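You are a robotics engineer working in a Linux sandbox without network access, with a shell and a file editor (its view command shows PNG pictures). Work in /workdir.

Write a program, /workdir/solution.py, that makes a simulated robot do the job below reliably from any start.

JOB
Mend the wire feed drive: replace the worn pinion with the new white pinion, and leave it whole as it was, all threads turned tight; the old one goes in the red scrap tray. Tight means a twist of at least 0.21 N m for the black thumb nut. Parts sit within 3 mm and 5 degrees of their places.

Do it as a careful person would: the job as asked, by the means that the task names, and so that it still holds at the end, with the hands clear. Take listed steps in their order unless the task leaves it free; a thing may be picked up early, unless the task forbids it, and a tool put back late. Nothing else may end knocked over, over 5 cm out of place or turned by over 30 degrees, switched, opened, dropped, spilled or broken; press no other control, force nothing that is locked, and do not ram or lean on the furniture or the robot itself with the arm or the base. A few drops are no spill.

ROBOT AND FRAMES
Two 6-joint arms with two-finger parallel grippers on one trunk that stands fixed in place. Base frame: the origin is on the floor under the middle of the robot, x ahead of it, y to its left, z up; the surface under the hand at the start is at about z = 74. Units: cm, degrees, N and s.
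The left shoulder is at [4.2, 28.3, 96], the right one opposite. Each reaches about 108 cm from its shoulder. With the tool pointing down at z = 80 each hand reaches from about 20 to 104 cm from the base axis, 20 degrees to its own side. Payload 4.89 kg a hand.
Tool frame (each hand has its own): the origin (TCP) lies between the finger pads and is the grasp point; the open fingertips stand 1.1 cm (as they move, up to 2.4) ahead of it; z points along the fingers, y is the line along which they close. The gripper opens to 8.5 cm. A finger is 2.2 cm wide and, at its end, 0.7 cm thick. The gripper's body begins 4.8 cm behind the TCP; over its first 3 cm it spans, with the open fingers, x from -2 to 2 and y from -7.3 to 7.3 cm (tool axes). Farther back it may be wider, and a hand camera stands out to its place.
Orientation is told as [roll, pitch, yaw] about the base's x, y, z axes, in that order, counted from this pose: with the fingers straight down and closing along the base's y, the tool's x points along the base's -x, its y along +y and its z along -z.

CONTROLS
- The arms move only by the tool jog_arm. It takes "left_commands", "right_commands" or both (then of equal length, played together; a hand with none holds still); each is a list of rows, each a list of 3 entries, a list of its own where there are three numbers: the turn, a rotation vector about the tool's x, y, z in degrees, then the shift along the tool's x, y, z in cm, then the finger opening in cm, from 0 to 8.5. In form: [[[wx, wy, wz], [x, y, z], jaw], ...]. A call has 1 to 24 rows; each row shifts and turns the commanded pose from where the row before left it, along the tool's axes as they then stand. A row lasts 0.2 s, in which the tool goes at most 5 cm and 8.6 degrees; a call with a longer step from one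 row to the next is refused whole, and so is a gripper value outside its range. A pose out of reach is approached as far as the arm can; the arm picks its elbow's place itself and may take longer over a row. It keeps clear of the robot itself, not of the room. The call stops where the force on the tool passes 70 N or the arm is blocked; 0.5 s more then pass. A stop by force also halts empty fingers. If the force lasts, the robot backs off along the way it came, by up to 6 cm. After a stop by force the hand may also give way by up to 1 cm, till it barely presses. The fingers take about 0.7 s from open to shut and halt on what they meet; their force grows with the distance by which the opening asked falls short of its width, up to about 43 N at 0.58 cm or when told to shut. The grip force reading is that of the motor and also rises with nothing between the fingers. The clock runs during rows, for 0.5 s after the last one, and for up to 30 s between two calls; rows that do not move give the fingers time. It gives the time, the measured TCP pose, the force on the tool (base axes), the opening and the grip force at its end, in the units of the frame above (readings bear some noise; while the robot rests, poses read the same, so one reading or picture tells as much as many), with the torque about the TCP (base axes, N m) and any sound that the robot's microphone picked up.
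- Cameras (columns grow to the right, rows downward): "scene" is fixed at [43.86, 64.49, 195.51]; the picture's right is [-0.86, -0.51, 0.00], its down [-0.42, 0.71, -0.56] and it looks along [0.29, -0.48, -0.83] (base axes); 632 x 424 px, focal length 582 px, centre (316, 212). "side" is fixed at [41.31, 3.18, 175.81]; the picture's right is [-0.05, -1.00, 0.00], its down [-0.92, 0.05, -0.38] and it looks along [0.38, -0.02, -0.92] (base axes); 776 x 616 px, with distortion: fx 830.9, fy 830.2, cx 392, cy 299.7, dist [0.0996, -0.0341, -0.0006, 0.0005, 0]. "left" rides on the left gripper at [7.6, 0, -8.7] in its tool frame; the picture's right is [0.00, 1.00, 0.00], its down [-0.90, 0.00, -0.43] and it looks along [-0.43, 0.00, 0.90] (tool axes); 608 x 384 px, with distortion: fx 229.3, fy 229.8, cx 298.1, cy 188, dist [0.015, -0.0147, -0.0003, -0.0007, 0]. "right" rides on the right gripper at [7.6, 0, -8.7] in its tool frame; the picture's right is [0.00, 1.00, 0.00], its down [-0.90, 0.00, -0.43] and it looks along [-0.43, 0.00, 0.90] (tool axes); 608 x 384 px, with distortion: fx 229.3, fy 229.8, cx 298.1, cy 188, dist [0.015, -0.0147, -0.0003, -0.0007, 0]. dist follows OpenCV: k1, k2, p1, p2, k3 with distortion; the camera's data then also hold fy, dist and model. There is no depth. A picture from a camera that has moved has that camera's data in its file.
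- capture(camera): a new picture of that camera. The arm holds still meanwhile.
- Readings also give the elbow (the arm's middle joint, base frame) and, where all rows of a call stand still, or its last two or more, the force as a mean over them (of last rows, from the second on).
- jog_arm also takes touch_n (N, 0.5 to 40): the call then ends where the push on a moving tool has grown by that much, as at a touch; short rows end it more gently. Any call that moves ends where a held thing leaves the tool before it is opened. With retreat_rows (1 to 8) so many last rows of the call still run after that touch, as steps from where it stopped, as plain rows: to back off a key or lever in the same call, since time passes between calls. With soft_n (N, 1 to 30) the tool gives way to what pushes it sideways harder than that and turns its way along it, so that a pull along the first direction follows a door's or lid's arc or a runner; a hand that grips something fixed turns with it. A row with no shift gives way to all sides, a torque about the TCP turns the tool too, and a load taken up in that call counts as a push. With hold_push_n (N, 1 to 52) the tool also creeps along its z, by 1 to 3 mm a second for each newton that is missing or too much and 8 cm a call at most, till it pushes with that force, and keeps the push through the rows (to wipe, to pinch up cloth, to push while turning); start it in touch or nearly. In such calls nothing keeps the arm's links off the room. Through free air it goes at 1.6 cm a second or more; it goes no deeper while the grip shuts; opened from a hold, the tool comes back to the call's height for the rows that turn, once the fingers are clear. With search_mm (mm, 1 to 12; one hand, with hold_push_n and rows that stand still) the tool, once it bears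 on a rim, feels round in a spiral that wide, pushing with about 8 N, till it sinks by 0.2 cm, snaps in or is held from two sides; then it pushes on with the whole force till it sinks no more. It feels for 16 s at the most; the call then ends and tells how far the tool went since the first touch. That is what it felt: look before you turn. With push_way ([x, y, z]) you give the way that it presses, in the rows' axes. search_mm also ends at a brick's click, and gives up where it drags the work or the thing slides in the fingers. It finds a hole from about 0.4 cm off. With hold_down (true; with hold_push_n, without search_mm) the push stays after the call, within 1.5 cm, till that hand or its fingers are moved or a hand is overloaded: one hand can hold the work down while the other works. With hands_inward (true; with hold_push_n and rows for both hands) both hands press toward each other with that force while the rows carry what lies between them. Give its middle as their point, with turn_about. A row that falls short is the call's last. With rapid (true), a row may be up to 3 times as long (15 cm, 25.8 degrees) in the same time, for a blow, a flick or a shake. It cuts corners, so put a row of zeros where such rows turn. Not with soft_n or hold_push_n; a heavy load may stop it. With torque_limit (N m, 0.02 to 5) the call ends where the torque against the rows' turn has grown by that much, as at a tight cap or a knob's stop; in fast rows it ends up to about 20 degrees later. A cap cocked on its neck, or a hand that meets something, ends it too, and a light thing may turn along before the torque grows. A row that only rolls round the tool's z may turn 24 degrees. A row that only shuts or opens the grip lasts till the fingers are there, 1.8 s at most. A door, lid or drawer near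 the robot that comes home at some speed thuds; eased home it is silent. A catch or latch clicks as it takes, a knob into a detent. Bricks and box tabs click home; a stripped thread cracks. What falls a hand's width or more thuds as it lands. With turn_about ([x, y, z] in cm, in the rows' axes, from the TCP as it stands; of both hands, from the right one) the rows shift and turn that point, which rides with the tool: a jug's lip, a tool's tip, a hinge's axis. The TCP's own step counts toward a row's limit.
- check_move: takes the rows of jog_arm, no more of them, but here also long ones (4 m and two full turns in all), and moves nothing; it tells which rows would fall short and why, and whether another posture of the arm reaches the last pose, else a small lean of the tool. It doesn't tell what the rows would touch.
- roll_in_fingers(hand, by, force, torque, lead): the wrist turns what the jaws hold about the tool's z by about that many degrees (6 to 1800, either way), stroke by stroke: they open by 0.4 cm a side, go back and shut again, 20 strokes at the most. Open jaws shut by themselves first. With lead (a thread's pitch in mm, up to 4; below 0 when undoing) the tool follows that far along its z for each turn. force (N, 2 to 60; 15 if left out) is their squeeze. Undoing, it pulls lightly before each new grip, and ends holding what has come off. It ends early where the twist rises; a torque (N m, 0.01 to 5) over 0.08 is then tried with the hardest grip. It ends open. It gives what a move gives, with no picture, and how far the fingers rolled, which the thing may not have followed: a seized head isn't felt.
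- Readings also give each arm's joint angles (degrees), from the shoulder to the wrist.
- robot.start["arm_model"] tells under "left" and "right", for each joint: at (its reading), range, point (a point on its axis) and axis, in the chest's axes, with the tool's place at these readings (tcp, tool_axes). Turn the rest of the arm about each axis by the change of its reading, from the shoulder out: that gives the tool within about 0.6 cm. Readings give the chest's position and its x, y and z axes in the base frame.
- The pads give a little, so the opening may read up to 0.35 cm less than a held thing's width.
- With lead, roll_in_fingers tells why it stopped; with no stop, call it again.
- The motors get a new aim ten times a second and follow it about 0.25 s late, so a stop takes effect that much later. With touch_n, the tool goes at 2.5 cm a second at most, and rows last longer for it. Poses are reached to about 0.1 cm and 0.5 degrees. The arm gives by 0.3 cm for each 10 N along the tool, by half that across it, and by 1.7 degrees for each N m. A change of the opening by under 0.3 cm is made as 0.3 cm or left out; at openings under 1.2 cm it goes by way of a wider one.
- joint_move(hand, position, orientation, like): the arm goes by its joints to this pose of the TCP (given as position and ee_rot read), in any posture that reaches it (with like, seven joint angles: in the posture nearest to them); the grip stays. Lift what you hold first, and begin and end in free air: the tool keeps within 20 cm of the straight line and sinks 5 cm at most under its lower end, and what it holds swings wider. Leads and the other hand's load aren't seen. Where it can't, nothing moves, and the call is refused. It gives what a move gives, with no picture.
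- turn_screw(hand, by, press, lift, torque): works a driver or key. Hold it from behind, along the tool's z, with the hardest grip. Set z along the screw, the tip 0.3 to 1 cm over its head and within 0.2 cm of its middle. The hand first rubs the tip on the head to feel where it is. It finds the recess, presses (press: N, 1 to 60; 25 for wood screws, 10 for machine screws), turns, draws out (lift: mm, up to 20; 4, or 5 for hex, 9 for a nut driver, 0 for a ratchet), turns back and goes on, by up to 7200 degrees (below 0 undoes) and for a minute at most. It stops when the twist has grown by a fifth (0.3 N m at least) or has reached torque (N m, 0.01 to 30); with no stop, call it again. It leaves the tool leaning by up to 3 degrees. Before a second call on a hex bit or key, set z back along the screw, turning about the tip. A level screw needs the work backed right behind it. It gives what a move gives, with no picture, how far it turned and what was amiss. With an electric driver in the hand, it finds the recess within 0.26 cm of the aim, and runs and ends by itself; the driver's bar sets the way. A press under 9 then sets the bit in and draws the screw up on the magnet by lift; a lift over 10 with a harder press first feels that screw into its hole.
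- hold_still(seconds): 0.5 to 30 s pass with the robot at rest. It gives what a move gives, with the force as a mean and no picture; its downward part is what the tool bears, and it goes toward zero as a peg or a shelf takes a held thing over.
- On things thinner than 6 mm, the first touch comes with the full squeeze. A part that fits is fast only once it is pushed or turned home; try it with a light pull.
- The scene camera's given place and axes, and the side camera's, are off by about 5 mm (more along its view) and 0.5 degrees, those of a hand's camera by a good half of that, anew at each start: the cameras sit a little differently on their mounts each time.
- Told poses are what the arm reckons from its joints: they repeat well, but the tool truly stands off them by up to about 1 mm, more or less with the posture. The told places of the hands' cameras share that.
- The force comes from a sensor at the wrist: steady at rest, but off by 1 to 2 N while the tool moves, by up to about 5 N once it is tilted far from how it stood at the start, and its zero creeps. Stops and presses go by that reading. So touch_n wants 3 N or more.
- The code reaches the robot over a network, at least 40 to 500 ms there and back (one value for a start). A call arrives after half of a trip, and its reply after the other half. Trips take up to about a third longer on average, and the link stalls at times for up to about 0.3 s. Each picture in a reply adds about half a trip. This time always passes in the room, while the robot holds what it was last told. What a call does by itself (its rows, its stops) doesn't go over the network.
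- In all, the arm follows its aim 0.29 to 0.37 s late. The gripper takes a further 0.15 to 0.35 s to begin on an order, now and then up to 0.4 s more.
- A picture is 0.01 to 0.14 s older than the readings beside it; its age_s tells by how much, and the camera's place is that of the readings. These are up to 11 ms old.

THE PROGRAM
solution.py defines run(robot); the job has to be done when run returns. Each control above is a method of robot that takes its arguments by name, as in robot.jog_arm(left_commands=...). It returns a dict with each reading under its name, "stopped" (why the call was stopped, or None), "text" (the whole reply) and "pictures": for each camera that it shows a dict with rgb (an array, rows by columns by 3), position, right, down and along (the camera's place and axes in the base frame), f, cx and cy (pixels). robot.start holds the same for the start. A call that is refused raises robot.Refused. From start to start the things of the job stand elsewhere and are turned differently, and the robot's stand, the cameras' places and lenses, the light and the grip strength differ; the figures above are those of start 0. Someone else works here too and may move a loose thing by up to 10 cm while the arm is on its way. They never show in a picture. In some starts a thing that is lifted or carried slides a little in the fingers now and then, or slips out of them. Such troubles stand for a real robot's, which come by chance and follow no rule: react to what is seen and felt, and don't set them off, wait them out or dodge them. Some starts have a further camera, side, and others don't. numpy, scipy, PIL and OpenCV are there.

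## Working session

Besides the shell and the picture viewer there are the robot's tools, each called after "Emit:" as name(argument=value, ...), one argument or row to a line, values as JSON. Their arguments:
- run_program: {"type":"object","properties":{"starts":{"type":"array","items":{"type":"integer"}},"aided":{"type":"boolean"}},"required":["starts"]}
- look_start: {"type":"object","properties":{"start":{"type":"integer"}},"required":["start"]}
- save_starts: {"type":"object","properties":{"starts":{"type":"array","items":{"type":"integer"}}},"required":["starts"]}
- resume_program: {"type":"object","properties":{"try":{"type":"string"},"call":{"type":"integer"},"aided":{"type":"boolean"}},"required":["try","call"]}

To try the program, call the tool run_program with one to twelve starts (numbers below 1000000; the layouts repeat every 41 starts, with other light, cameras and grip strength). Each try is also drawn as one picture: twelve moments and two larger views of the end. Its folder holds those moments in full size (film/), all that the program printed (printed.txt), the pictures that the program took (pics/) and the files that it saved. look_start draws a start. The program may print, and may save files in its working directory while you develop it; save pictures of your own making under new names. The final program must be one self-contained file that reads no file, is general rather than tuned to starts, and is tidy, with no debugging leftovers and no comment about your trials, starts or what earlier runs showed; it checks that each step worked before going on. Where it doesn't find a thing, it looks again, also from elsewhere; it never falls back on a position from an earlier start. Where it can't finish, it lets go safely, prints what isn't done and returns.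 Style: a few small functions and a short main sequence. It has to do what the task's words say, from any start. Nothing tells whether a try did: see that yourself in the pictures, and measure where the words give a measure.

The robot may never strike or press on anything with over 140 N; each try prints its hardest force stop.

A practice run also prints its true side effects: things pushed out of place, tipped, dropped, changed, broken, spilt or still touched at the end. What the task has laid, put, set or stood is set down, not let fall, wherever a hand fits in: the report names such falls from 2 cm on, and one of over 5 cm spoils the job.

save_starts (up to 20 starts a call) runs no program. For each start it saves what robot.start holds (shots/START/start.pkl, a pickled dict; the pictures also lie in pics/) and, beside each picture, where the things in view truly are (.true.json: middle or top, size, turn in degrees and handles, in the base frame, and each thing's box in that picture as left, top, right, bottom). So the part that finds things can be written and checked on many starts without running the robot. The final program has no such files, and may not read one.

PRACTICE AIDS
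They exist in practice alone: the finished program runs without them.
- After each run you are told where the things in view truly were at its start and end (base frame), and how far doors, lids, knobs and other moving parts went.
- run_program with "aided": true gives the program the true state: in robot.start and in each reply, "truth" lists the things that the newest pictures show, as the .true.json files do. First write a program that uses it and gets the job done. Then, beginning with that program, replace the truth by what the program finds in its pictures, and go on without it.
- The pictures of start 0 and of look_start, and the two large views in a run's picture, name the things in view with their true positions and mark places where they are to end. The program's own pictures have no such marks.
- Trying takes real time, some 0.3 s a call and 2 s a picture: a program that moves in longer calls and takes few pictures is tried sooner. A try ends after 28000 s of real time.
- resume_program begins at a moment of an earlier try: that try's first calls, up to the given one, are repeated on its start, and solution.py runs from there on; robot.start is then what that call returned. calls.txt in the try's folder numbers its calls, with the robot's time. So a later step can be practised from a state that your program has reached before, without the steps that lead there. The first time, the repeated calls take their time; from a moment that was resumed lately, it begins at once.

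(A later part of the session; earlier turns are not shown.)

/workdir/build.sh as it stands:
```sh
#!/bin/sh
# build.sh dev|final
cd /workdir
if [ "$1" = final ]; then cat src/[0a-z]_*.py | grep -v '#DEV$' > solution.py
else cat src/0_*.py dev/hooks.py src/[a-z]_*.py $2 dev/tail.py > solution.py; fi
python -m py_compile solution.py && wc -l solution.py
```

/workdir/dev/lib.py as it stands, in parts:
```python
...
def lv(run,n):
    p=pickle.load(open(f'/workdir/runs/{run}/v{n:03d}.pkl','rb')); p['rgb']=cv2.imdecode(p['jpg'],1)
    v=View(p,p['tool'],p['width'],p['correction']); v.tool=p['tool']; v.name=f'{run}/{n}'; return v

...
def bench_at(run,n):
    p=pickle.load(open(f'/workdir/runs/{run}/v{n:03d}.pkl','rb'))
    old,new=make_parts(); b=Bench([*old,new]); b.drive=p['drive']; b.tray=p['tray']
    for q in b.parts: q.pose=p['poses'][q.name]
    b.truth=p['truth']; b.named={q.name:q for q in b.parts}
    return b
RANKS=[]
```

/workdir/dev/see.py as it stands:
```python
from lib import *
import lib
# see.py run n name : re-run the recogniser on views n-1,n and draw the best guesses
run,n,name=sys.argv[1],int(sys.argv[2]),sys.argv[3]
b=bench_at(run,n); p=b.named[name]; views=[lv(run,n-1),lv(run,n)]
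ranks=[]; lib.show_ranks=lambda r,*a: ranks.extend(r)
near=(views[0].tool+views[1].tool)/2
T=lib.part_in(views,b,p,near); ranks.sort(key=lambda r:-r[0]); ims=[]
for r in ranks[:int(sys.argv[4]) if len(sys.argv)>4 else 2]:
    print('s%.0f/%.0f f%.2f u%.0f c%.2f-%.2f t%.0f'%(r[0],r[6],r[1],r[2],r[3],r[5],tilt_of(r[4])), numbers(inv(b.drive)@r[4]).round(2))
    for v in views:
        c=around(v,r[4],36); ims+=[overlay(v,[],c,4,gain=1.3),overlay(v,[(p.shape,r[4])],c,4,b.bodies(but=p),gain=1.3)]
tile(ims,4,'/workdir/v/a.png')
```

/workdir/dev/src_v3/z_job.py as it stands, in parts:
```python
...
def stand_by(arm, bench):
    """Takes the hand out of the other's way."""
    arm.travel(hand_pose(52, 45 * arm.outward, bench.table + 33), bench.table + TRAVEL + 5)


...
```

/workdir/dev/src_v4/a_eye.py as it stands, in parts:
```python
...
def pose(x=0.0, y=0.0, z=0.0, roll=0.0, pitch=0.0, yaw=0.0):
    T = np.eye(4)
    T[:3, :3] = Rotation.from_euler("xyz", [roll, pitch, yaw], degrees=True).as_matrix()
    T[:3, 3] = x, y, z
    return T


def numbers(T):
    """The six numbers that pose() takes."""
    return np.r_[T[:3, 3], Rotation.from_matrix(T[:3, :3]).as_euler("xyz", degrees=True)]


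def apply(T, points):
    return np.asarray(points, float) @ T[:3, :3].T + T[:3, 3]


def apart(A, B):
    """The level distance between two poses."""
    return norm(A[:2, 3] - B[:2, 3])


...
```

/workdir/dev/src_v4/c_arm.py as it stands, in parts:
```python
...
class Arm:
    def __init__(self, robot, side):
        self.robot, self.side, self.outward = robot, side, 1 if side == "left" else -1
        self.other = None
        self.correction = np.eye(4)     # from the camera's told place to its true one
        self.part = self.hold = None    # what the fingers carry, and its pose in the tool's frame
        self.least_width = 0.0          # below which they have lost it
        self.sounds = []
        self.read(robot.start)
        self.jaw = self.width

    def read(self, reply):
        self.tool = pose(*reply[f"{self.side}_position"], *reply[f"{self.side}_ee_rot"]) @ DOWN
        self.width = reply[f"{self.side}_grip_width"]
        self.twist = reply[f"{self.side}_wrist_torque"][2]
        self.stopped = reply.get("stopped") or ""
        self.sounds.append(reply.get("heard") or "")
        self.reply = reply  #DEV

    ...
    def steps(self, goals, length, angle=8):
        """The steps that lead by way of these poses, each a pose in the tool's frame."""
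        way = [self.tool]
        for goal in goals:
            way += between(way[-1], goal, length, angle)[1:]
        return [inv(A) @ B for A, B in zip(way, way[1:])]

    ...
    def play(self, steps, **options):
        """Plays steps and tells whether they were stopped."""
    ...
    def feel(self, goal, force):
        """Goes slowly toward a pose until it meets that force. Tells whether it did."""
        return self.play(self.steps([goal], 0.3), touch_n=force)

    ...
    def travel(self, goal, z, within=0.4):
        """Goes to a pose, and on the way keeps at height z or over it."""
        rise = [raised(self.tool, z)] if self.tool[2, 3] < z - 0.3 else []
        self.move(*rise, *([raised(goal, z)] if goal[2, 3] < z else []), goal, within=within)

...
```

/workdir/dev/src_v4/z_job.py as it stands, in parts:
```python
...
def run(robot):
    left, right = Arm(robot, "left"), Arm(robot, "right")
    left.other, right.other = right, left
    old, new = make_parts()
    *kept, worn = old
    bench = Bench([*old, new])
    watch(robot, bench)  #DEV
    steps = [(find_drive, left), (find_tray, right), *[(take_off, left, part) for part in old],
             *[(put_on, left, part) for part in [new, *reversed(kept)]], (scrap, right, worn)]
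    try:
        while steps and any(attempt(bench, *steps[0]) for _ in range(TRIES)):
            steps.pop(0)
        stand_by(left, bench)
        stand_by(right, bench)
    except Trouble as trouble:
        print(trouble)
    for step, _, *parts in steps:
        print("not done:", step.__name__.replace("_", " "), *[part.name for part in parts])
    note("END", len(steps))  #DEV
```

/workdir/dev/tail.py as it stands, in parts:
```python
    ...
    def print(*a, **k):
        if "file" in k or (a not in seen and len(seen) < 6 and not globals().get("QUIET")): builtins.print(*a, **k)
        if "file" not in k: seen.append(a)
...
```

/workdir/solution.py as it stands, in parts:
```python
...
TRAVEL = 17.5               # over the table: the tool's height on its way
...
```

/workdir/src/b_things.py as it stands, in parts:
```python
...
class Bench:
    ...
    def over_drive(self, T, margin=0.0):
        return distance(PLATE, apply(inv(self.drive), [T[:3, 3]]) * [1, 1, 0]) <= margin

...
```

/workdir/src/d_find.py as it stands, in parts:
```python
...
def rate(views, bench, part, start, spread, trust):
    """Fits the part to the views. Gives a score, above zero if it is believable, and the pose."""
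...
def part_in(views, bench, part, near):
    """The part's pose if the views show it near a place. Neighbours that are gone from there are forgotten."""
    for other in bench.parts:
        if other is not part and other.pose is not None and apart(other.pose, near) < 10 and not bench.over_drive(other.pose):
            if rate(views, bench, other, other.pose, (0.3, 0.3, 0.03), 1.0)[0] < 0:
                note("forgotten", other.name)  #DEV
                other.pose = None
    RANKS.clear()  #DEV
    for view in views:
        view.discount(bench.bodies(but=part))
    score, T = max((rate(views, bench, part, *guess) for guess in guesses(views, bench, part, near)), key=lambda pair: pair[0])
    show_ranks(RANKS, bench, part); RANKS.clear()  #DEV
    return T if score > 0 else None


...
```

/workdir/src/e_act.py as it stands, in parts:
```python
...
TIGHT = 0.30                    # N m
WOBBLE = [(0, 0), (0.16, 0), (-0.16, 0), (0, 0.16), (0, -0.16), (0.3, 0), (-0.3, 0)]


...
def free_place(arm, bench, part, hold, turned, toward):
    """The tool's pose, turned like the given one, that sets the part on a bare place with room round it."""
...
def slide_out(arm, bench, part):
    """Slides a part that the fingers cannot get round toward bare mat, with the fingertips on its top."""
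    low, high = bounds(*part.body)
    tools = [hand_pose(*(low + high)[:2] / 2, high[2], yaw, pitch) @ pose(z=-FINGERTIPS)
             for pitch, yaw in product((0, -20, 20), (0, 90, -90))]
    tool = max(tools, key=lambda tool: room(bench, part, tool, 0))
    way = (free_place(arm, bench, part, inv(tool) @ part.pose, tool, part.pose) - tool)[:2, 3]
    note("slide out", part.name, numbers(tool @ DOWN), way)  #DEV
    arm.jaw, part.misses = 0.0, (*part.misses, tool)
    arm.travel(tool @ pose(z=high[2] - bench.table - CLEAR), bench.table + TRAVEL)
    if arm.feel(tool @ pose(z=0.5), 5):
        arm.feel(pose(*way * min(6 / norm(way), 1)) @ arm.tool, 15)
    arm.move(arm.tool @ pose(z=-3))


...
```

```bash
cd /workdir; python dev/ev.py 020_start207; grep -A12 "slide out" runs/020_start207/log.txt | cut -c1-170 | head -40
```

```text
0 == put_on ['bearing bar']
817 v2 found bearing bar (-7.8,-3.2,0.0) tilt 0 s234 f0.87 n127 c0.92 | true (-7.9,-3.2,0.5) 0
827 slide out bearing bar [74.26 11.78 77.37 0. 0. 0. ] [-6.17 -2.8 ]
852 v5 found bearing bar (-8.2,-3.5,-0.0) tilt 0 s245 f0.91 n131 c0.92 | true (-8.3,-3.5,0.5) 0
861 slide out bearing bar [73.85 11.48 77.37 0. 0. 0. ] [-5.75 -2.5 ]
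887 v8 found bearing bar (-8.6,-3.6,-0.0) tilt 0 s264 f0.86 n149 c0.86 | true (-8.7,-3.7,0.5) 0
896 slide out bearing bar [73.52 11.34 77.36 0. 0. 0. ] [-5.42 -2.36]
933 v14 found bearing bar (-9.6,-4.1,0.0) tilt 0 s232 f0.86 n126 c0.93 | true (-9.7,-4.1,0.5) 0
942 slide out bearing bar [72.48 10.85 77.37 0. 0. 0. ] [ -4.38 -17.86]
968 v17 found bearing bar (-9.7,-4.7,-0.0) tilt 0 s247 f0.91 n133 c0.92 | true (-9.8,-4.7,0.5) 0
977 slide out bearing bar [72.42 10.32 77.37 0. 0. 0. ] [ -4.32 -17.34]
1004 v20 found bearing bar (-9.8,-5.2,-0.0) tilt 0 s253 f0.84 n145 c0.85 | true (-9.9,-5.3,0.5) 0
1012 slide out bearing bar [72.35 9.73 77.36 0. 0. 0. ] [ -4.25 -14.75]
1034 RESULT bearing bar False
 827.2 slide out bearing bar [74.26 11.78 77.37  0.    0.    0.  ] [-6.17 -2.8 ]
 830.7       . l [74.31 11.81 90.11  0.1  -0.3   0.  ] w 0.0 F [0.3, -0.3, 0.2] T 0.0   
 836.3       . l [74.31 11.82 83.26 -0.2   0.1   0.  ] w 0.0 F [0.6, -0.4, 0.2] T 0.0 {'touch_n': 5}  
 841.7       . l [74.32 11.84 77.37 -0.2   0.1   0.  ] w 0.0 F [0.4, 0.1, 1.1] T 0.0 {'touch_n': 5} stopped in row 21 (left hand): the force on the tool changed 
 846.8       . l [68.8   9.27 77.38 -0.2   0.1   0.  ] w 0.0 F [0.8, -0.3, 0.0] T -0.01 {'touch_n': 15}  
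 848.3       . l [68.78  9.27 80.36 -0.2   0.1   0.  ] w 0.0 F [0.8, -0.6, -0.1] T -0.03   
 848.3 == put_on ['bearing bar']
 850.5       . l [71.3  16.75 91.56  0.4   0.2   0.  ] w 8.53 F [0.3, -0.5, 0.1] T -0.01   
 850.5 view 4
 852.8       . l [71.31  6.79 91.48 -0.1  -0.1   0.1 ] w 8.53 F [0.9, -0.2, 0.2] T -0.01   
 852.8 view 5
 852.8   guess bearing bar score 245 found 0.91 n 131 colour 0.92 tilt 0 [-8.25 -3.5  -0.    0.    0.   -1.24] of 9
 852.8   guess bearing bar score 66 found 0.54 n 52 colour 0.51 tilt 90 [ -7.64  -3.51   1.5  179.54 -90.     0.  ] of 9
--
 861.4 slide out bearing bar [73.85 11.48 77.37  0.    0.    0.  ] [-5.75 -2.5 ]
 864.8       . l [73.83 11.45 90.1   0.1   0.1   0.1 ] w 0.0 F [0.5, 0.0, 0.2] T 0.01   
 870.4       . l [73.83 11.43 83.16  0.1   0.1   0.1 ] w 0.0 F [0.3, -0.1, 0.0] T 0.0 {'touch_n': 5}  
 875.7       . l [73.73 11.41 77.37  0.1   0.1   0.1 ] w 0.0 F [1.0, -0.5, 1.0] T 0.0 {'touch_n': 5} stopped in row 21 (left hand): the force on the tool changed 
 880.6       . l [68.2   9.   77.36  0.1   0.1   0.1 ] w 0.0 F [1.1, 0.3, 0.1] T -0.01 {'touch_n': 15}  
 882.1       . l [68.15  9.02 80.39  0.1   0.1   0.1 ] w 0.0 F [1.0, -0.7, 0.0] T -0.02   
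 882.1 == put_on ['bearing bar']
 885.1       . l [67.85 16.49 83.96 -0.1   0.    0.1 ] w 8.53 F [1.2, -0.4, 0.2] T 0.01   
 885.1 view 7
 887.3       . l [67.81  6.48 83.95  0.    0.   -0.4 ] w 8.53 F [0.6, 0.1, 0.1] T -0.01   
 887.3 view 8
 887.3   guess bearing bar score 264 found 0.86 n 149 colour 0.86 tilt 0 [-8.58 -3.64 -0.01  0.    0.   -1.43] of 8
 887.3   guess bearing bar score 94 found 0.43 n 70 colour 0.89 tilt 90 [ -8.93  -3.64   1.51  -1.41 -90.     0.  ] of 8
--
 896.1 slide out bearing bar [73.52 11.34 77.36  0.    0.    0.  ] [-5.42 -2.36]
 899.5       . l [73.56 11.32 90.17  0.   -0.4   0.1 ] w 0.0 F [0.7, 0.0, 0.4] T 0.0   
 905.2       . l [73.6  11.36 82.98  0.   -0.4   0.1 ] w 0.0 F [0.5, 0.1, 0.5] T 0.01 {'touch_n': 5}  
 910.2       . l [73.68 11.36 77.37  0.1   0.3   0.1 ] w 0.0 F [1.1, -0.3, 1.2] T 0.0 {'touch_n': 5} stopped in row 21 (left hand): the force on the tool changed 
 915.0       . l [68.24  8.98 77.34  0.2   0.3   0.1 ] w 0.0 F [0.6, -0.1, 0.5] T -0.01 {'touch_n': 15}  
 916.5       . l [68.23  8.95 80.4   0.2   0.3   0.1 ] w 0.0 F [0.8, 0.0, -0.3] T -0.02   
 916.5 == put_on ['bearing bar']
 918.9       . l [70.03 15.01 99.45 -0.1  -0.1   0.1 ] w 8.53 F [0.4, -0.6, 0.1] T -0.02   
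 918.9 view 10
 921.1       . l [75.   11.03 91.49 -0.1  -0.1   0.1 ] w 8.53 F [0.3, -0.2, 0.6] T 0.01   
 921.1 view 11
 923.4       . l [74.97  0.95 91.5   0.   -0.1   0.1 ] w 8.53 F [0.9, 0.3, 0.3] T 0.0   
```

```bash
cd /workdir/dev; cat > t20.py <<'E'
from lib import *
run,n='019_start208',65
b=bench_at(run,n); views=[lv(run,n-1),lv(run,n)]; near=(views[0].tool+views[1].tool)/2
print([ (t['name'],apply(inv(b.drive),t['centre']),t.get('tilt')) for t in b.truth if 'nut' in t['name']])
ims=[]
for q in b.parts:
    if q.pose is not None and apart(q.pose,near)<12 and not b.over_drive(q.pose):
        s,T=rate(views,b,q,q.pose,(0.3,0.3,0.03),1); print(q.name,numbers(inv(b.drive)@q.pose),s,RANKS[-1][:4])
E
python t20.py 2>/dev/null
```

```text
[('black thumb nut', array([-16.81 ,   3.832,   0.79 ]), 0), ('black thumb nut', array([-22.011,   5.529,   0.79 ]), 180)]
right thumb nut [ -15.102   -1.331    1.607 -180.       0.    -179.973] -0.0 (np.float64(-46.46227813937981), np.float64(0.16945005026913681), np.float64(-17.04948934160116), np.float64(0.24147465437788018))
left thumb nut [-16.781   3.784   0.004   0.      0.      0.027] 62.693828828415626 (np.float64(62.693828828415626), np.float64(0.72259751347652), np.float64(27.624139825968278), np.float64(0.8899153194765204))
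right feed roller [ -13.139   -3.406    6.645 -133.925   69.549   66.736] -0.0 (np.float64(-59.752591408551), np.float64(0.15747191184356604), np.float64(-17.822512904228283), np.float64(0.34813186813186814))
```

```bash
cd /workdir; python - <<'E'
def sub(p,a,b):
    s=open(p).read(); assert s.count(a)==1,(p,a,s.count(a)); open(p,'w').write(s.replace(a,b))
sub('src/d_find.py','(0.3, 0.3, 0.03), 1.0)[0] < 0:','(0.3, 0.3, 0.03), 1.0)[0] <= 0:')
sub('src/e_act.py','''        arm.feel(pose(*way * min(6 / norm(way), 1)) @ arm.tool, 15)
''','''        arm.play([np.eye(4)] * 5 + arm.steps([pose(*6 * way / norm(way)) @ arm.tool], 0.4), hold_push_n=7)
''')
sub('src/e_act.py','''    way = (free_place(arm, bench, part, inv(tool) @ part.pose, tool, part.pose) - tool)[:2, 3]
''','''    way = (free_place(arm, bench, part, inv(tool) @ part.pose, tool, part.pose) - tool)[:2, 3]
''')
E
./build.sh dev dev/x_state.py; cd dev;  python see.py 019_start208 65 'right feed roller' 1 2>/dev/null
```

```text
1217 solution.py
forgotten right thumb nut
s94/100 f0.68 u53 c0.88-0.08 t180 [ -14.01   -2.05    2.44 -180.      0.   -179.97]
```

Emit:
resume_program(
  try="019_start207",
  call=365,
  aided=true,
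)

```text
start 207: the program ran to its end; ended at 905 s after 41 calls; force stops 0; side effects: none; picture: runs/021_start207/film.png
truly, at the start (base frame, cm): white pinion middle [85.5, 28.5, 74.9], turned 126.0 degrees; brass wire guide middle [84.9, 15.0, 83.1], turned -90.0 degrees; red bearing bar middle [82.0, 15.0, 84.9], turned -90.0 degrees; steel feed roller middle [82.0, 18.2, 83.1], turned -90.0 degrees; steel feed roller middle [82.0, 11.8, 83.1], turned -90.0 degrees; blue pinion cap middle [82.0, 15.0, 83.6], turned -90.0 degrees; black thumb nut middle [82.0, 18.2, 86.2], turned -90.0 degrees; black thumb nut middle [82.0, 11.8, 86.2], turned -90.0 degrees; worn pinion middle [82.0, 15.0, 82.0], turned -90.0 degrees; scrap top [85.0, -17.0, 74.4], turned -90.0 degrees; red scrap tray middle [85.0, -17.0, 75.5], turned -90.0 degrees
truly, at the end (base frame, cm): white pinion middle [82.0, 15.0, 82.0], turned -65.0 degrees; brass wire guide middle [84.8, 15.0, 83.1], turned -90.0 degrees; red bearing bar middle [81.9, 15.0, 84.9], turned -90.0 degrees; steel feed roller middle [82.0, 18.1, 83.1], turned 0.0 degrees; steel feed roller middle [82.0, 11.8, 83.1], turned -90.0 degrees; blue pinion cap middle [82.0, 15.0, 83.6], turned 30.0 degrees; black thumb nut middle [54.1, 19.0, 74.8], turned 36.0 degrees; black thumb nut middle [62.2, 18.9, 74.8], turned 136.0 degrees; worn pinion middle [60.1, -3.0, 74.9], turned -90.0 degrees; scrap top [85.0, -17.0, 74.4], turned -90.0 degrees; red scrap tray middle [85.0, -17.0, 75.5], turned -90.0 degrees; leaflet middle [115.3, 26.7, 87.3], turned -89.0 degrees
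```

```bash
cd /workdir; python dev/ev.py 021_start207; grep -A6 "slide out" runs/021_start207/log.txt | cut -c1-170 | head -20
```

```text
0 == put_on ['bearing bar']
817 v2 found bearing bar (-7.8,-3.2,0.0) tilt 0 s231 f0.86 n126 c0.93 | true (-7.9,-3.2,0.5) 0
827 slide out bearing bar [74.29 11.79 77.37 0. 0. 0. ] [-6.19 -2.8 ]
861 v7 found bearing bar (-13.1,-5.8,-0.0) tilt 0 s320 f0.86 n182 c0.89 | true (-13.2,-5.8,0.5) 0
883 insert bearing bar (0, 0) height 2.34 
887 insert bearing bar (0.16, 0) height 2.32 
890 insert bearing bar (-0.16, 0) height 2.16 
895 insert bearing bar (0, 0.16) height 0.03 
904 v9 found bearing bar (-0.1,0.0,10.4) tilt 0 s221 f0.75 n41 c0.91 | true (-0.2,0.0,10.9) 0
904 RESULT bearing bar True
 827.0 slide out bearing bar [74.29 11.79 77.37  0.    0.    0.  ] [-6.19 -2.8 ]
 830.5       . l [74.34 11.8  90.22  0.3  -0.2   0.  ] w 0.0 F [0.7, -0.3, 0.3] T 0.0   
 836.1       . l [74.38 11.8  83.03 -0.2  -0.4   0.  ] w 0.0 F [0.6, -0.1, 0.3] T 0.0 {'touch_n': 5}  
 841.0       . l [74.39 11.79 77.36 -0.4   0.    0.  ] w 0.0 F [0.8, -0.2, 1.3] T 0.0 {'touch_n': 5} stopped in row 21 (left hand): the force on the tool changed 
 845.9       . l [69.13  9.19 77.36 -0.4  -0.2   0.  ] w 0.0 F [2.6, 0.3, 6.5] T -0.02 {'hold_push_n': 7}  
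 847.4       . l [68.97  9.21 80.08 -0.4   0.    0.  ] w 0.0 F [0.1, -0.2, 0.0] T -0.02   
 847.4 == put_on ['bearing bar']
```

```bash
cd /workdir; python - <<'E'
def sub(p,a,b):
    s=open(p).read(); assert s.count(a)==1,(p,a,s.count(a)); open(p,'w').write(s.replace(a,b))
sub('src/e_act.py','''WOBBLE = [(0, 0), (0.16, 0), (-0.16, 0), (0, 0.16), (0, -0.16), (0.3, 0), (-0.3, 0)]
''','''WOBBLE = [(r * np.cos(a), r * np.sin(a)) for r, count in ((0, 1), (0.17, 6), (0.32, 10))
          for a in np.arange(count) * 2 * np.pi / count]
''')
E
./build.sh final; python -m pyflakes solution.py 2>/dev/null; grep -n "note(\|DEV\|RANKS" solution.py
```

```text
1125 solution.py
```

Emit:
run_program(
  starts=[209,210,211,212,213,214,215,216],
)

```text
start 209: the program ran to its end; ended at 1237 s after 559 calls; force stops 0; side effects: none; picture: runs/022_start209/film.png
truly, at the start (base frame, cm): white pinion middle [72.5, 22.4, 74.9], turned -108.0 degrees; brass wire guide middle [74.8, 0.0, 83.1], turned -90.0 degrees; red bearing bar middle [72.0, 0.0, 84.9], turned -90.0 degrees; steel feed roller middle [72.0, 3.2, 83.1], turned -90.0 degrees; steel feed roller middle [72.0, -3.2, 83.1], turned -90.0 degrees; black thumb nut middle [72.0, 3.2, 86.2], turned -90.0 degrees; black thumb nut middle [72.0, -3.2, 86.2], turned -90.0 degrees; worn pinion middle [72.0, 0.0, 82.0], turned -90.0 degrees; scrap top [75.0, -32.0, 74.4], turned -90.0 degrees; red scrap tray middle [75.0, -32.0, 75.5], turned -90.0 degrees
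truly, at the end (base frame, cm): white pinion middle [72.0, 0.0, 82.0], turned -114.0 degrees; brass wire guide middle [74.9, 0.0, 83.1], turned -90.0 degrees; red bearing bar middle [72.0, -0.1, 84.9], turned -90.0 degrees; steel feed roller middle [72.0, 3.2, 83.1], turned -90.0 degrees; steel feed roller middle [72.0, -3.2, 83.1], turned 38.0 degrees; black thumb nut middle [72.0, 3.2, 86.2], turned 124.0 degrees; black thumb nut middle [72.0, -3.2, 86.2], turned 116.0 degrees; worn pinion middle [74.7, -32.1, 75.3], turned -90.0 degrees; scrap top [75.0, -32.0, 74.4], turned -90.0 degrees
the right feed roller slipped from the fingers
the fingers missed the wire guide
the right feed roller slipped from the fingers
the right feed roller slipped from the fingers

start 210: the program ran to its end; ended at 1261 s after 505 calls; force stops 0; side effects: none; picture: runs/022_start210/film.png
truly, at the start (base frame, cm): white pinion middle [61.1, 1.3, 74.9], turned -178.0 degrees; brass wire guide middle [74.8, 0.0, 83.1], turned -90.0 degrees; red bearing bar middle [72.0, 0.0, 84.9], turned -90.0 degrees; steel feed roller middle [72.0, 3.2, 83.1], turned -90.0 degrees; steel feed roller middle [72.0, -3.2, 83.1], turned -90.0 degrees; black thumb nut middle [72.0, 3.2, 86.2], turned -90.0 degrees; black thumb nut middle [72.0, -3.2, 86.2], turned -90.0 degrees; worn pinion middle [72.0, 0.0, 82.0], turned -90.0 degrees; scrap top [75.0, -32.0, 74.4], turned -90.0 degrees
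truly, at the end (base frame, cm): white pinion middle [72.0, 0.0, 82.0], turned -114.0 degrees; brass wire guide middle [74.8, 0.0, 83.1], turned -90.0 degrees; red bearing bar middle [72.0, 0.0, 84.9], turned -90.0 degrees; steel feed roller middle [72.0, 3.1, 83.1], turned -90.0 degrees; steel feed roller middle [72.0, -3.2, 83.1], turned -90.0 degrees; blue pinion cap middle [72.0, 0.0, 83.6], turned -89.0 degrees; black thumb nut middle [72.0, 3.2, 86.2], turned 24.0 degrees; black thumb nut middle [72.0, -3.2, 86.2], turned 121.0 degrees; worn pinion middle [75.0, -31.9, 75.3], turned -90.0 degrees; scrap top [75.0, -32.0, 74.4], turned -90.0 degrees

start 211: the program ran to its end; ended at 1368 s after 576 calls; force stops 0; side effects: none; picture: runs/022_start211/film.png
truly, at the start (base frame, cm): white pinion middle [75.6, 17.7, 74.9], turned 80.0 degrees; brass wire guide middle [69.8, 5.0, 83.1], turned -90.0 degrees; red bearing bar middle [67.0, 5.0, 84.9], turned -90.0 degrees; steel feed roller middle [67.0, 8.2, 83.1], turned -90.0 degrees; steel feed roller middle [67.0, 1.8, 83.1], turned -90.0 degrees; black thumb nut middle [67.0, 8.2, 86.2], turned -90.0 degrees; black thumb nut middle [67.0, 1.8, 86.2], turned -90.0 degrees; worn pinion middle [67.0, 5.0, 82.0], turned -90.0 degrees; scrap top [70.0, -27.0, 74.4], turned -90.0 degrees; red scrap tray middle [70.0, -27.0, 75.5], turned -90.0 degrees
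truly, at the end (base frame, cm): white pinion middle [67.0, 5.0, 82.0], turned -65.0 degrees; brass wire guide middle [69.9, 5.0, 83.1], turned -90.0 degrees; red bearing bar middle [67.0, 5.0, 84.9], turned -90.0 degrees; steel feed roller middle [67.0, 8.2, 83.1], turned 3.0 degrees; steel feed roller middle [67.0, 1.8, 83.1], turned -89.0 degrees; black thumb nut middle [67.0, 8.2, 86.2], turned 121.0 degrees; black thumb nut middle [67.0, 1.8, 86.2], turned 123.0 degrees; worn pinion middle [69.8, -27.3, 75.3], turned -90.0 degrees; scrap top [70.0, -27.0, 74.4], turned -90.0 degrees
the left feed roller slipped from the fingers
the left feed roller slipped from the fingers
the right feed roller slipped from the fingers
the right thumb nut slipped from the fingers
the worn pinion slipped from the fingers

start 212: the program ran to its end; ended at 1177 s after 514 calls; force stops 0; side effects: none; picture: runs/022_start212/film.png
truly, at the start (base frame, cm): white pinion middle [81.4, 28.0, 74.9], turned -44.0 degrees; brass wire guide middle [79.9, 5.0, 83.1], turned -90.0 degrees; red bearing bar middle [77.0, 5.0, 84.9], turned -90.0 degrees; steel feed roller middle [77.0, 8.2, 83.1], turned -90.0 degrees; steel feed roller middle [77.0, 1.8, 83.1], turned -90.0 degrees; black thumb nut middle [77.0, 8.2, 86.2], turned -90.0 degrees; black thumb nut middle [77.0, 1.8, 86.2], turned -90.0 degrees; worn pinion middle [77.0, 5.0, 82.0], turned -90.0 degrees; scrap top [80.0, -27.0, 74.4], turned -90.0 degrees; red scrap tray middle [80.0, -27.0, 75.5], turned -90.0 degrees
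truly, at the end (base frame, cm): white pinion middle [77.0, 5.0, 82.0], turned -42.0 degrees; brass wire guide middle [79.8, 5.0, 83.1], turned -90.0 degrees; red bearing bar middle [77.0, 4.9, 84.9], turned -91.0 degrees; steel feed roller middle [77.0, 8.2, 83.1], turned -90.0 degrees; steel feed roller middle [77.0, 1.8, 83.1], turned -90.0 degrees; blue pinion cap middle [77.0, 5.0, 83.6], turned -91.0 degrees; black thumb nut middle [77.0, 8.2, 86.2], turned 124.0 degrees; black thumb nut middle [77.0, 1.8, 86.2], turned 117.0 degrees; worn pinion middle [79.7, -27.0, 75.3], turned -90.0 degrees; scrap top [80.0, -27.0, 74.4], turned -90.0 degrees

start 213: the program ran to its end; ended at 1495 s after 687 calls; force stops 0; side effects: none; picture: runs/022_start213/film.png
truly, at the start (base frame, cm): white pinion middle [53.2, 22.5, 74.9], turned 72.0 degrees; brass wire guide middle [74.8, 10.0, 83.1], turned -90.0 degrees; red bearing bar middle [72.0, 10.0, 84.9], turned -90.0 degrees; steel feed roller middle [72.0, 13.2, 83.1], turned -90.0 degrees; steel feed roller middle [72.0, 6.8, 83.1], turned -90.0 degrees; black thumb nut middle [72.0, 13.2, 86.2], turned -90.0 degrees; black thumb nut middle [72.0, 6.8, 86.2], turned -90.0 degrees; worn pinion middle [72.0, 10.0, 82.0], turned -90.0 degrees; scrap top [75.0, -22.0, 74.4], turned -90.0 degrees; red scrap tray middle [75.0, -22.0, 75.5], turned -90.0 degrees
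truly, at the end (base frame, cm): white pinion middle [72.0, 10.0, 82.0], turned 174.0 degrees; brass wire guide middle [74.9, 10.0, 83.1], turned -90.0 degrees; red bearing bar middle [72.0, 10.0, 84.9], turned -90.0 degrees; steel feed roller middle [72.0, 13.2, 83.1], turned -90.0 degrees; steel feed roller middle [72.0, 6.8, 83.1], turned -91.0 degrees; blue pinion cap middle [72.0, 10.0, 83.6], turned -11.0 degrees; black thumb nut middle [72.0, 13.2, 86.2], turned 18.0 degrees; black thumb nut middle [72.0, 6.8, 86.2], turned 24.0 degrees; worn pinion middle [74.8, -22.1, 75.3], turned -90.0 degrees; scrap top [75.0, -22.0, 74.4], turned -90.0 degrees
the fingers missed the cap
the wire guide slipped from the fingers
the left hand did not find the wire guide
the left feed roller slipped from the fingers

start 214: the program ran to its end; ended at 1272 s after 499 calls; force stops 0; side effects: none; picture: runs/022_start214/film.png
truly, at the start (base frame, cm): white pinion middle [71.1, -1.4, 74.9], turned 168.0 degrees; brass wire guide middle [84.8, 0.0, 83.1], turned -90.0 degrees; red bearing bar middle [82.0, 0.0, 84.9], turned -90.0 degrees; steel feed roller middle [82.0, 3.2, 83.1], turned -90.0 degrees; steel feed roller middle [82.0, -3.2, 83.1], turned -90.0 degrees; black thumb nut middle [82.0, 3.2, 86.2], turned -90.0 degrees; black thumb nut middle [82.0, -3.2, 86.2], turned -90.0 degrees; worn pinion middle [82.0, 0.0, 82.0], turned -90.0 degrees; scrap top [85.0, -32.0, 74.4], turned -90.0 degrees
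truly, at the end (base frame, cm): white pinion middle [82.0, 0.0, 82.0], turned -90.0 degrees; brass wire guide middle [84.9, 0.0, 83.1], turned -90.0 degrees; red bearing bar middle [82.0, 0.0, 84.9], turned -89.0 degrees; steel feed roller middle [82.0, 3.2, 83.1], turned -90.0 degrees; steel feed roller middle [82.0, -3.2, 83.1], turned -90.0 degrees; blue pinion cap middle [82.0, 0.0, 83.6], turned -89.0 degrees; black thumb nut middle [82.0, 3.2, 86.2], turned 118.0 degrees; black thumb nut middle [82.0, -3.2, 86.2], turned 115.0 degrees; worn pinion middle [84.7, -32.0, 75.3], turned -90.0 degrees; scrap top [85.0, -32.0, 74.4], turned -90.0 degrees
the bearing bar slipped from the fingers

start 215: the program ran to its end; ended at 1266 s after 502 calls; force stops 0; side effects: none; picture: runs/022_start215/film.png
truly, at the start (base frame, cm): white pinion middle [77.3, 31.3, 74.9], turned 67.0 degrees; brass wire guide middle [89.9, 15.0, 83.1], turned -90.0 degrees; red bearing bar middle [87.0, 15.0, 84.9], turned -90.0 degrees; steel feed roller middle [87.0, 18.2, 83.1], turned -90.0 degrees; steel feed roller middle [87.0, 11.8, 83.1], turned -90.0 degrees; black thumb nut middle [87.0, 18.2, 86.2], turned -90.0 degrees; black thumb nut middle [87.0, 11.8, 86.2], turned -90.0 degrees; worn pinion middle [87.0, 15.0, 82.0], turned -90.0 degrees; scrap top [90.0, -17.0, 74.4], turned -90.0 degrees
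truly, at the end (base frame, cm): white pinion middle [87.0, 15.0, 82.0], turned 78.0 degrees; brass wire guide middle [89.9, 15.0, 83.1], turned -90.0 degrees; red bearing bar middle [87.0, 15.0, 84.9], turned -90.0 degrees; steel feed roller middle [87.0, 18.2, 83.1], turned -90.0 degrees; steel feed roller middle [87.0, 11.8, 83.1], turned -90.0 degrees; blue pinion cap middle [87.0, 15.0, 83.6], turned -90.0 degrees; black thumb nut middle [87.0, 18.2, 86.2], turned 125.0 degrees; black thumb nut middle [87.0, 11.8, 86.2], turned 132.0 degrees; worn pinion middle [89.9, -17.1, 75.3], turned -91.0 degrees; scrap top [90.0, -17.0, 74.4], turned -90.0 degrees
the right thumb nut slipped from the fingers

start 216: the program ran to its end; ended at 1311 s after 505 calls; force stops 0; side effects: none; picture: runs/022_start216/film.png
truly, at the start (base frame, cm): white pinion middle [87.1, 18.1, 74.9], turned -36.0 degrees; brass wire guide middle [79.8, 0.0, 83.1], turned -90.0 degrees; red bearing bar middle [77.0, 0.0, 84.9], turned -90.0 degrees; steel feed roller middle [77.0, 3.2, 83.1], turned -90.0 degrees; steel feed roller middle [77.0, -3.2, 83.1], turned -90.0 degrees; black thumb nut middle [77.0, 3.2, 86.2], turned -90.0 degrees; black thumb nut middle [77.0, -3.2, 86.2], turned -90.0 degrees; worn pinion middle [77.0, 0.0, 82.0], turned -90.0 degrees; scrap top [80.0, -32.0, 74.4], turned -90.0 degrees
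truly, at the end (base frame, cm): white pinion middle [77.0, 0.0, 82.0], turned 54.0 degrees; brass wire guide middle [79.8, 0.0, 83.1], turned -90.0 degrees; red bearing bar middle [77.0, 0.0, 84.9], turned -90.0 degrees; steel feed roller middle [77.0, 3.2, 83.1], turned -91.0 degrees; steel feed roller middle [77.0, -3.3, 83.1], turned -90.0 degrees; blue pinion cap middle [77.0, 0.0, 83.6], turned -90.0 degrees; black thumb nut middle [77.0, 3.2, 86.2], turned 119.0 degrees; black thumb nut middle [77.0, -3.2, 86.2], turned 113.0 degrees; worn pinion middle [80.0, -32.2, 75.3], turned -90.0 degrees; scrap top [80.0, -32.0, 74.4], turned -90.0 degrees
```

View /workdir/runs/022_start209/film.png

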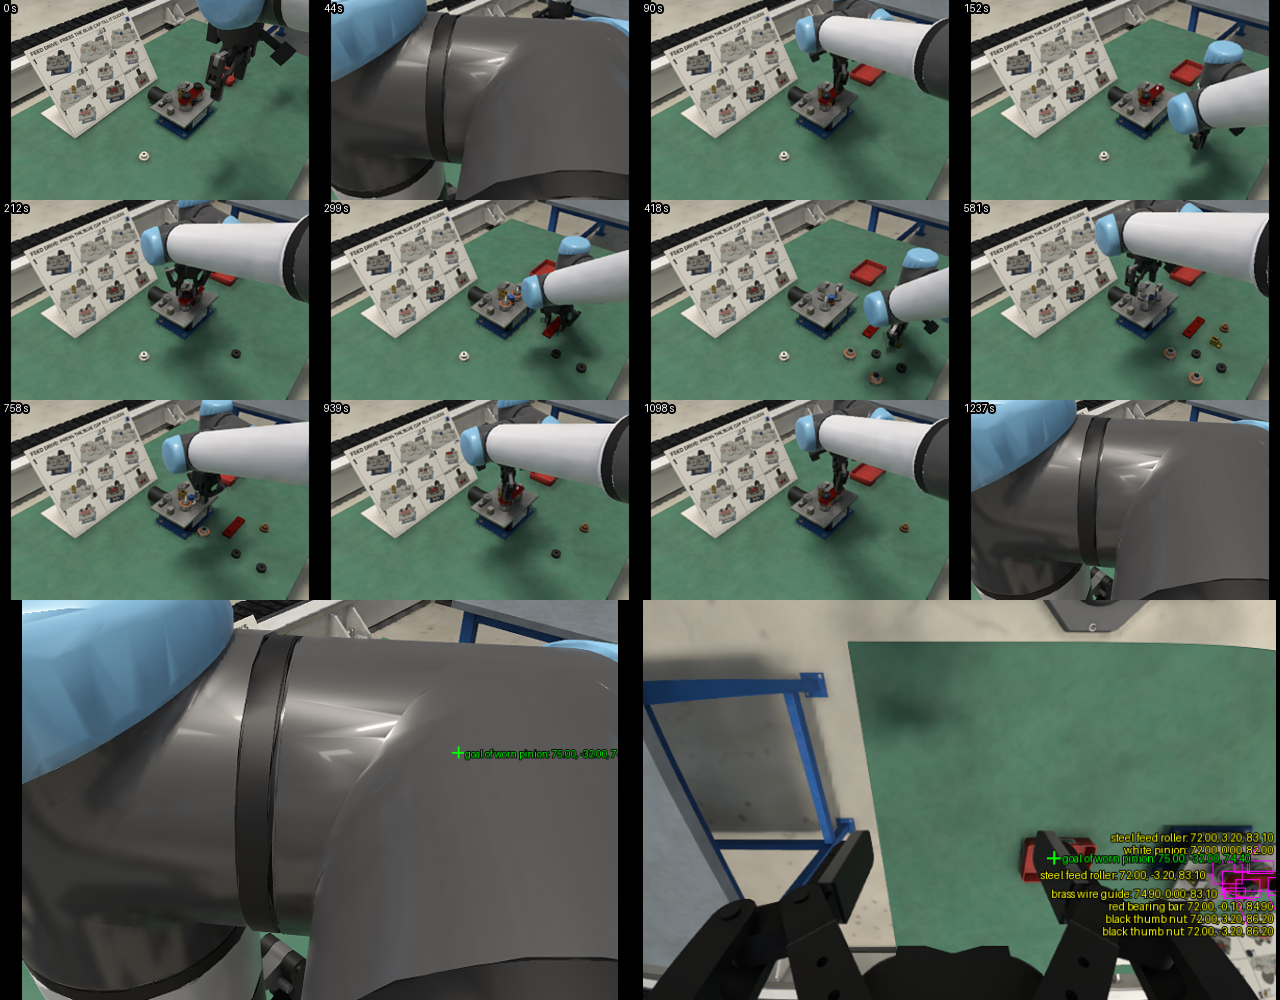

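```bash
cd /workdir; ls runs/022_start209 runs/022_start209/film; ls runs/022_start209/pics | tail -5; for r in runs/019_*; do echo $r $(grep -c "TROUBLE.*slipped" $r/log.txt) $(grep -c INJECT $r/log.txt); done
```

```text
runs/022_start209:
calls.txt
film
film.png
pics
printed.txt
solution.py

runs/022_start209/film:
00_0s.png
01_44s.png
02_90s.png
03_152s.png
04_212s.png
05_299s.png
06_418s.png
07_581s.png
08_758s.png
09_939s.png
10_1098s.png
11_1237s.png
610_right.png
614_right.json
614_right.png
616_right.json
616_right.png
runs/019_start200 7 7
runs/019_start201 9 9
runs/019_start202 4 4
runs/019_start203 0 0
runs/019_start205 13 13
runs/019_start206 8 7
runs/019_start207 3 3
runs/019_start208 5 5
```

```bash
cd /workdir; cp solution.py dev/final_022.py; python - <<'E'
def sub(p,a,b):
    s=open(p).read(); assert s.count(a)==1,(p,a,s.count(a)); open(p,'w').write(s.replace(a,b))
sub('src/c_arm.py','''        self.jaw = self.width

''','''        self.home, self.jaw = self.tool, self.width

''')
sub('src/z_job.py','''        stand_by(left, bench)
        stand_by(right, bench)
''','''        for arm in (right, left):
            arm.travel(arm.home, bench.table + TRAVEL, within=np.inf)
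''')
E
./build.sh dev
```

```text
1197 solution.py
```

Emit:
run_program(
  starts=[209,211,213,214],
  aided=true,
)

```text
start 209: the program ran to its end; ended at 1162 s after 516 calls; force stops 0; side effects: none; picture: runs/023_start209/film.png
truly, at the start (base frame, cm): white pinion middle [72.5, 22.4, 74.9], turned -108.0 degrees; brass wire guide middle [74.8, 0.0, 83.1], turned -90.0 degrees; red bearing bar middle [72.0, 0.0, 84.9], turned -90.0 degrees; steel feed roller middle [72.0, 3.2, 83.1], turned -90.0 degrees; steel feed roller middle [72.0, -3.2, 83.1], turned -90.0 degrees; black thumb nut middle [72.0, 3.2, 86.2], turned -90.0 degrees; black thumb nut middle [72.0, -3.2, 86.2], turned -90.0 degrees; worn pinion middle [72.0, 0.0, 82.0], turned -90.0 degrees; scrap top [75.0, -32.0, 74.4], turned -90.0 degrees; red scrap tray middle [75.0, -32.0, 75.5], turned -90.0 degrees
truly, at the end (base frame, cm): white pinion middle [72.0, 0.0, 82.0], turned -114.0 degrees; brass wire guide middle [74.9, 0.0, 83.1], turned -90.0 degrees; red bearing bar middle [72.0, -0.1, 84.9], turned -90.0 degrees; steel feed roller middle [72.0, 3.2, 83.1], turned -90.0 degrees; steel feed roller middle [72.0, -3.2, 83.1], turned -90.0 degrees; black thumb nut middle [72.0, 3.2, 86.2], turned 115.0 degrees; black thumb nut middle [72.0, -3.2, 86.2], turned 115.0 degrees; worn pinion middle [74.8, -32.0, 75.3], turned -90.0 degrees; scrap top [75.0, -32.0, 74.4], turned -90.0 degrees; red scrap tray middle [75.0, -32.0, 75.5], turned -90.0 degrees
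the worn pinion slipped from the fingers

start 211: the program ran to its end; ended at 1527 s after 637 calls; force stops 0; side effects: none; picture: runs/023_start211/film.png
truly, at the start (base frame, cm): white pinion middle [75.6, 17.7, 74.9], turned 80.0 degrees; brass wire guide middle [69.8, 5.0, 83.1], turned -90.0 degrees; red bearing bar middle [67.0, 5.0, 84.9], turned -90.0 degrees; steel feed roller middle [67.0, 8.2, 83.1], turned -90.0 degrees; steel feed roller middle [67.0, 1.8, 83.1], turned -90.0 degrees; black thumb nut middle [67.0, 8.2, 86.2], turned -90.0 degrees; black thumb nut middle [67.0, 1.8, 86.2], turned -90.0 degrees; worn pinion middle [67.0, 5.0, 82.0], turned -90.0 degrees; scrap top [70.0, -27.0, 74.4], turned -90.0 degrees; red scrap tray middle [70.0, -27.0, 75.5], turned -90.0 degrees
truly, at the end (base frame, cm): white pinion middle [67.0, 5.0, 82.0], turned -47.0 degrees; brass wire guide middle [69.8, 5.0, 83.1], turned -90.0 degrees; red bearing bar middle [67.0, 4.9, 84.9], turned 90.0 degrees; steel feed roller middle [67.0, 8.2, 83.1], turned -91.0 degrees; steel feed roller middle [67.0, 1.8, 83.1], turned -91.0 degrees; black thumb nut middle [67.0, 8.2, 86.2], turned 124.0 degrees; black thumb nut middle [67.0, 1.8, 86.2], turned -168.0 degrees; worn pinion middle [69.6, -27.4, 75.3], turned -90.0 degrees; scrap top [70.0, -27.0, 74.4], turned -90.0 degrees; red scrap tray middle [70.0, -27.0, 75.5], turned -90.0 degrees
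the right thumb nut slipped from the fingers
the bearing bar slipped from the fingers
the fingers met something over the bearing bar
the fingers met something over the bearing bar
the fingers met something over the bearing bar
the fingers met something over the bearing bar

start 213: the program ran to its end; ended at 1224 s after 558 calls; force stops 0; side effects: none; picture: runs/023_start213/film.png
truly, at the start (base frame, cm): white pinion middle [53.2, 22.5, 74.9], turned 72.0 degrees; brass wire guide middle [74.8, 10.0, 83.1], turned -90.0 degrees; red bearing bar middle [72.0, 10.0, 84.9], turned -90.0 degrees; steel feed roller middle [72.0, 13.2, 83.1], turned -90.0 degrees; steel feed roller middle [72.0, 6.8, 83.1], turned -90.0 degrees; black thumb nut middle [72.0, 13.2, 86.2], turned -90.0 degrees; black thumb nut middle [72.0, 6.8, 86.2], turned -90.0 degrees; worn pinion middle [72.0, 10.0, 82.0], turned -90.0 degrees; scrap top [75.0, -22.0, 74.4], turned -90.0 degrees; red scrap tray middle [75.0, -22.0, 75.5], turned -90.0 degrees
truly, at the end (base frame, cm): white pinion middle [72.0, 10.0, 82.0], turned 79.0 degrees; brass wire guide middle [74.9, 10.0, 83.1], turned -90.0 degrees; red bearing bar middle [72.0, 10.1, 84.9], turned -90.0 degrees; steel feed roller middle [72.0, 13.2, 83.1], turned -90.0 degrees; steel feed roller middle [72.0, 6.8, 83.1], turned -91.0 degrees; black thumb nut middle [72.0, 13.2, 86.2], turned 123.0 degrees; black thumb nut middle [72.0, 6.8, 86.2], turned 16.0 degrees; worn pinion middle [74.8, -22.2, 75.3], turned -90.0 degrees; scrap top [75.0, -22.0, 74.4], turned -90.0 degrees; red scrap tray middle [75.0, -22.0, 75.5], turned -90.0 degrees
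the right feed roller slipped from the fingers
the right feed roller slipped from the fingers
the fingers missed the cap
the right thumb nut slipped from the fingers

start 214: the program ran to its end; ended at 1259 s after 506 calls; force stops 0; side effects: none; picture: runs/023_start214/film.png
truly, at the start (base frame, cm): white pinion middle [71.1, -1.4, 74.9], turned 168.0 degrees; brass wire guide middle [84.8, 0.0, 83.1], turned -90.0 degrees; red bearing bar middle [82.0, 0.0, 84.9], turned -90.0 degrees; steel feed roller middle [82.0, 3.2, 83.1], turned -90.0 degrees; steel feed roller middle [82.0, -3.2, 83.1], turned -90.0 degrees; black thumb nut middle [82.0, 3.2, 86.2], turned -90.0 degrees; black thumb nut middle [82.0, -3.2, 86.2], turned -90.0 degrees; worn pinion middle [82.0, 0.0, 82.0], turned -90.0 degrees; scrap top [85.0, -32.0, 74.4], turned -90.0 degrees
truly, at the end (base frame, cm): white pinion middle [82.0, 0.0, 82.0], turned -137.0 degrees; brass wire guide middle [84.9, 0.0, 83.1], turned -90.0 degrees; red bearing bar middle [82.1, 0.0, 84.9], turned -90.0 degrees; steel feed roller middle [82.0, 3.2, 83.1], turned -89.0 degrees; steel feed roller middle [82.0, -3.2, 83.1], turned -90.0 degrees; black thumb nut middle [82.0, 3.2, 86.2], turned 68.0 degrees; black thumb nut middle [82.0, -3.2, 86.2], turned 120.0 degrees; worn pinion middle [84.6, -31.9, 75.3], turned -90.0 degrees; scrap top [85.0, -32.0, 74.4], turned -90.0 degrees
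```

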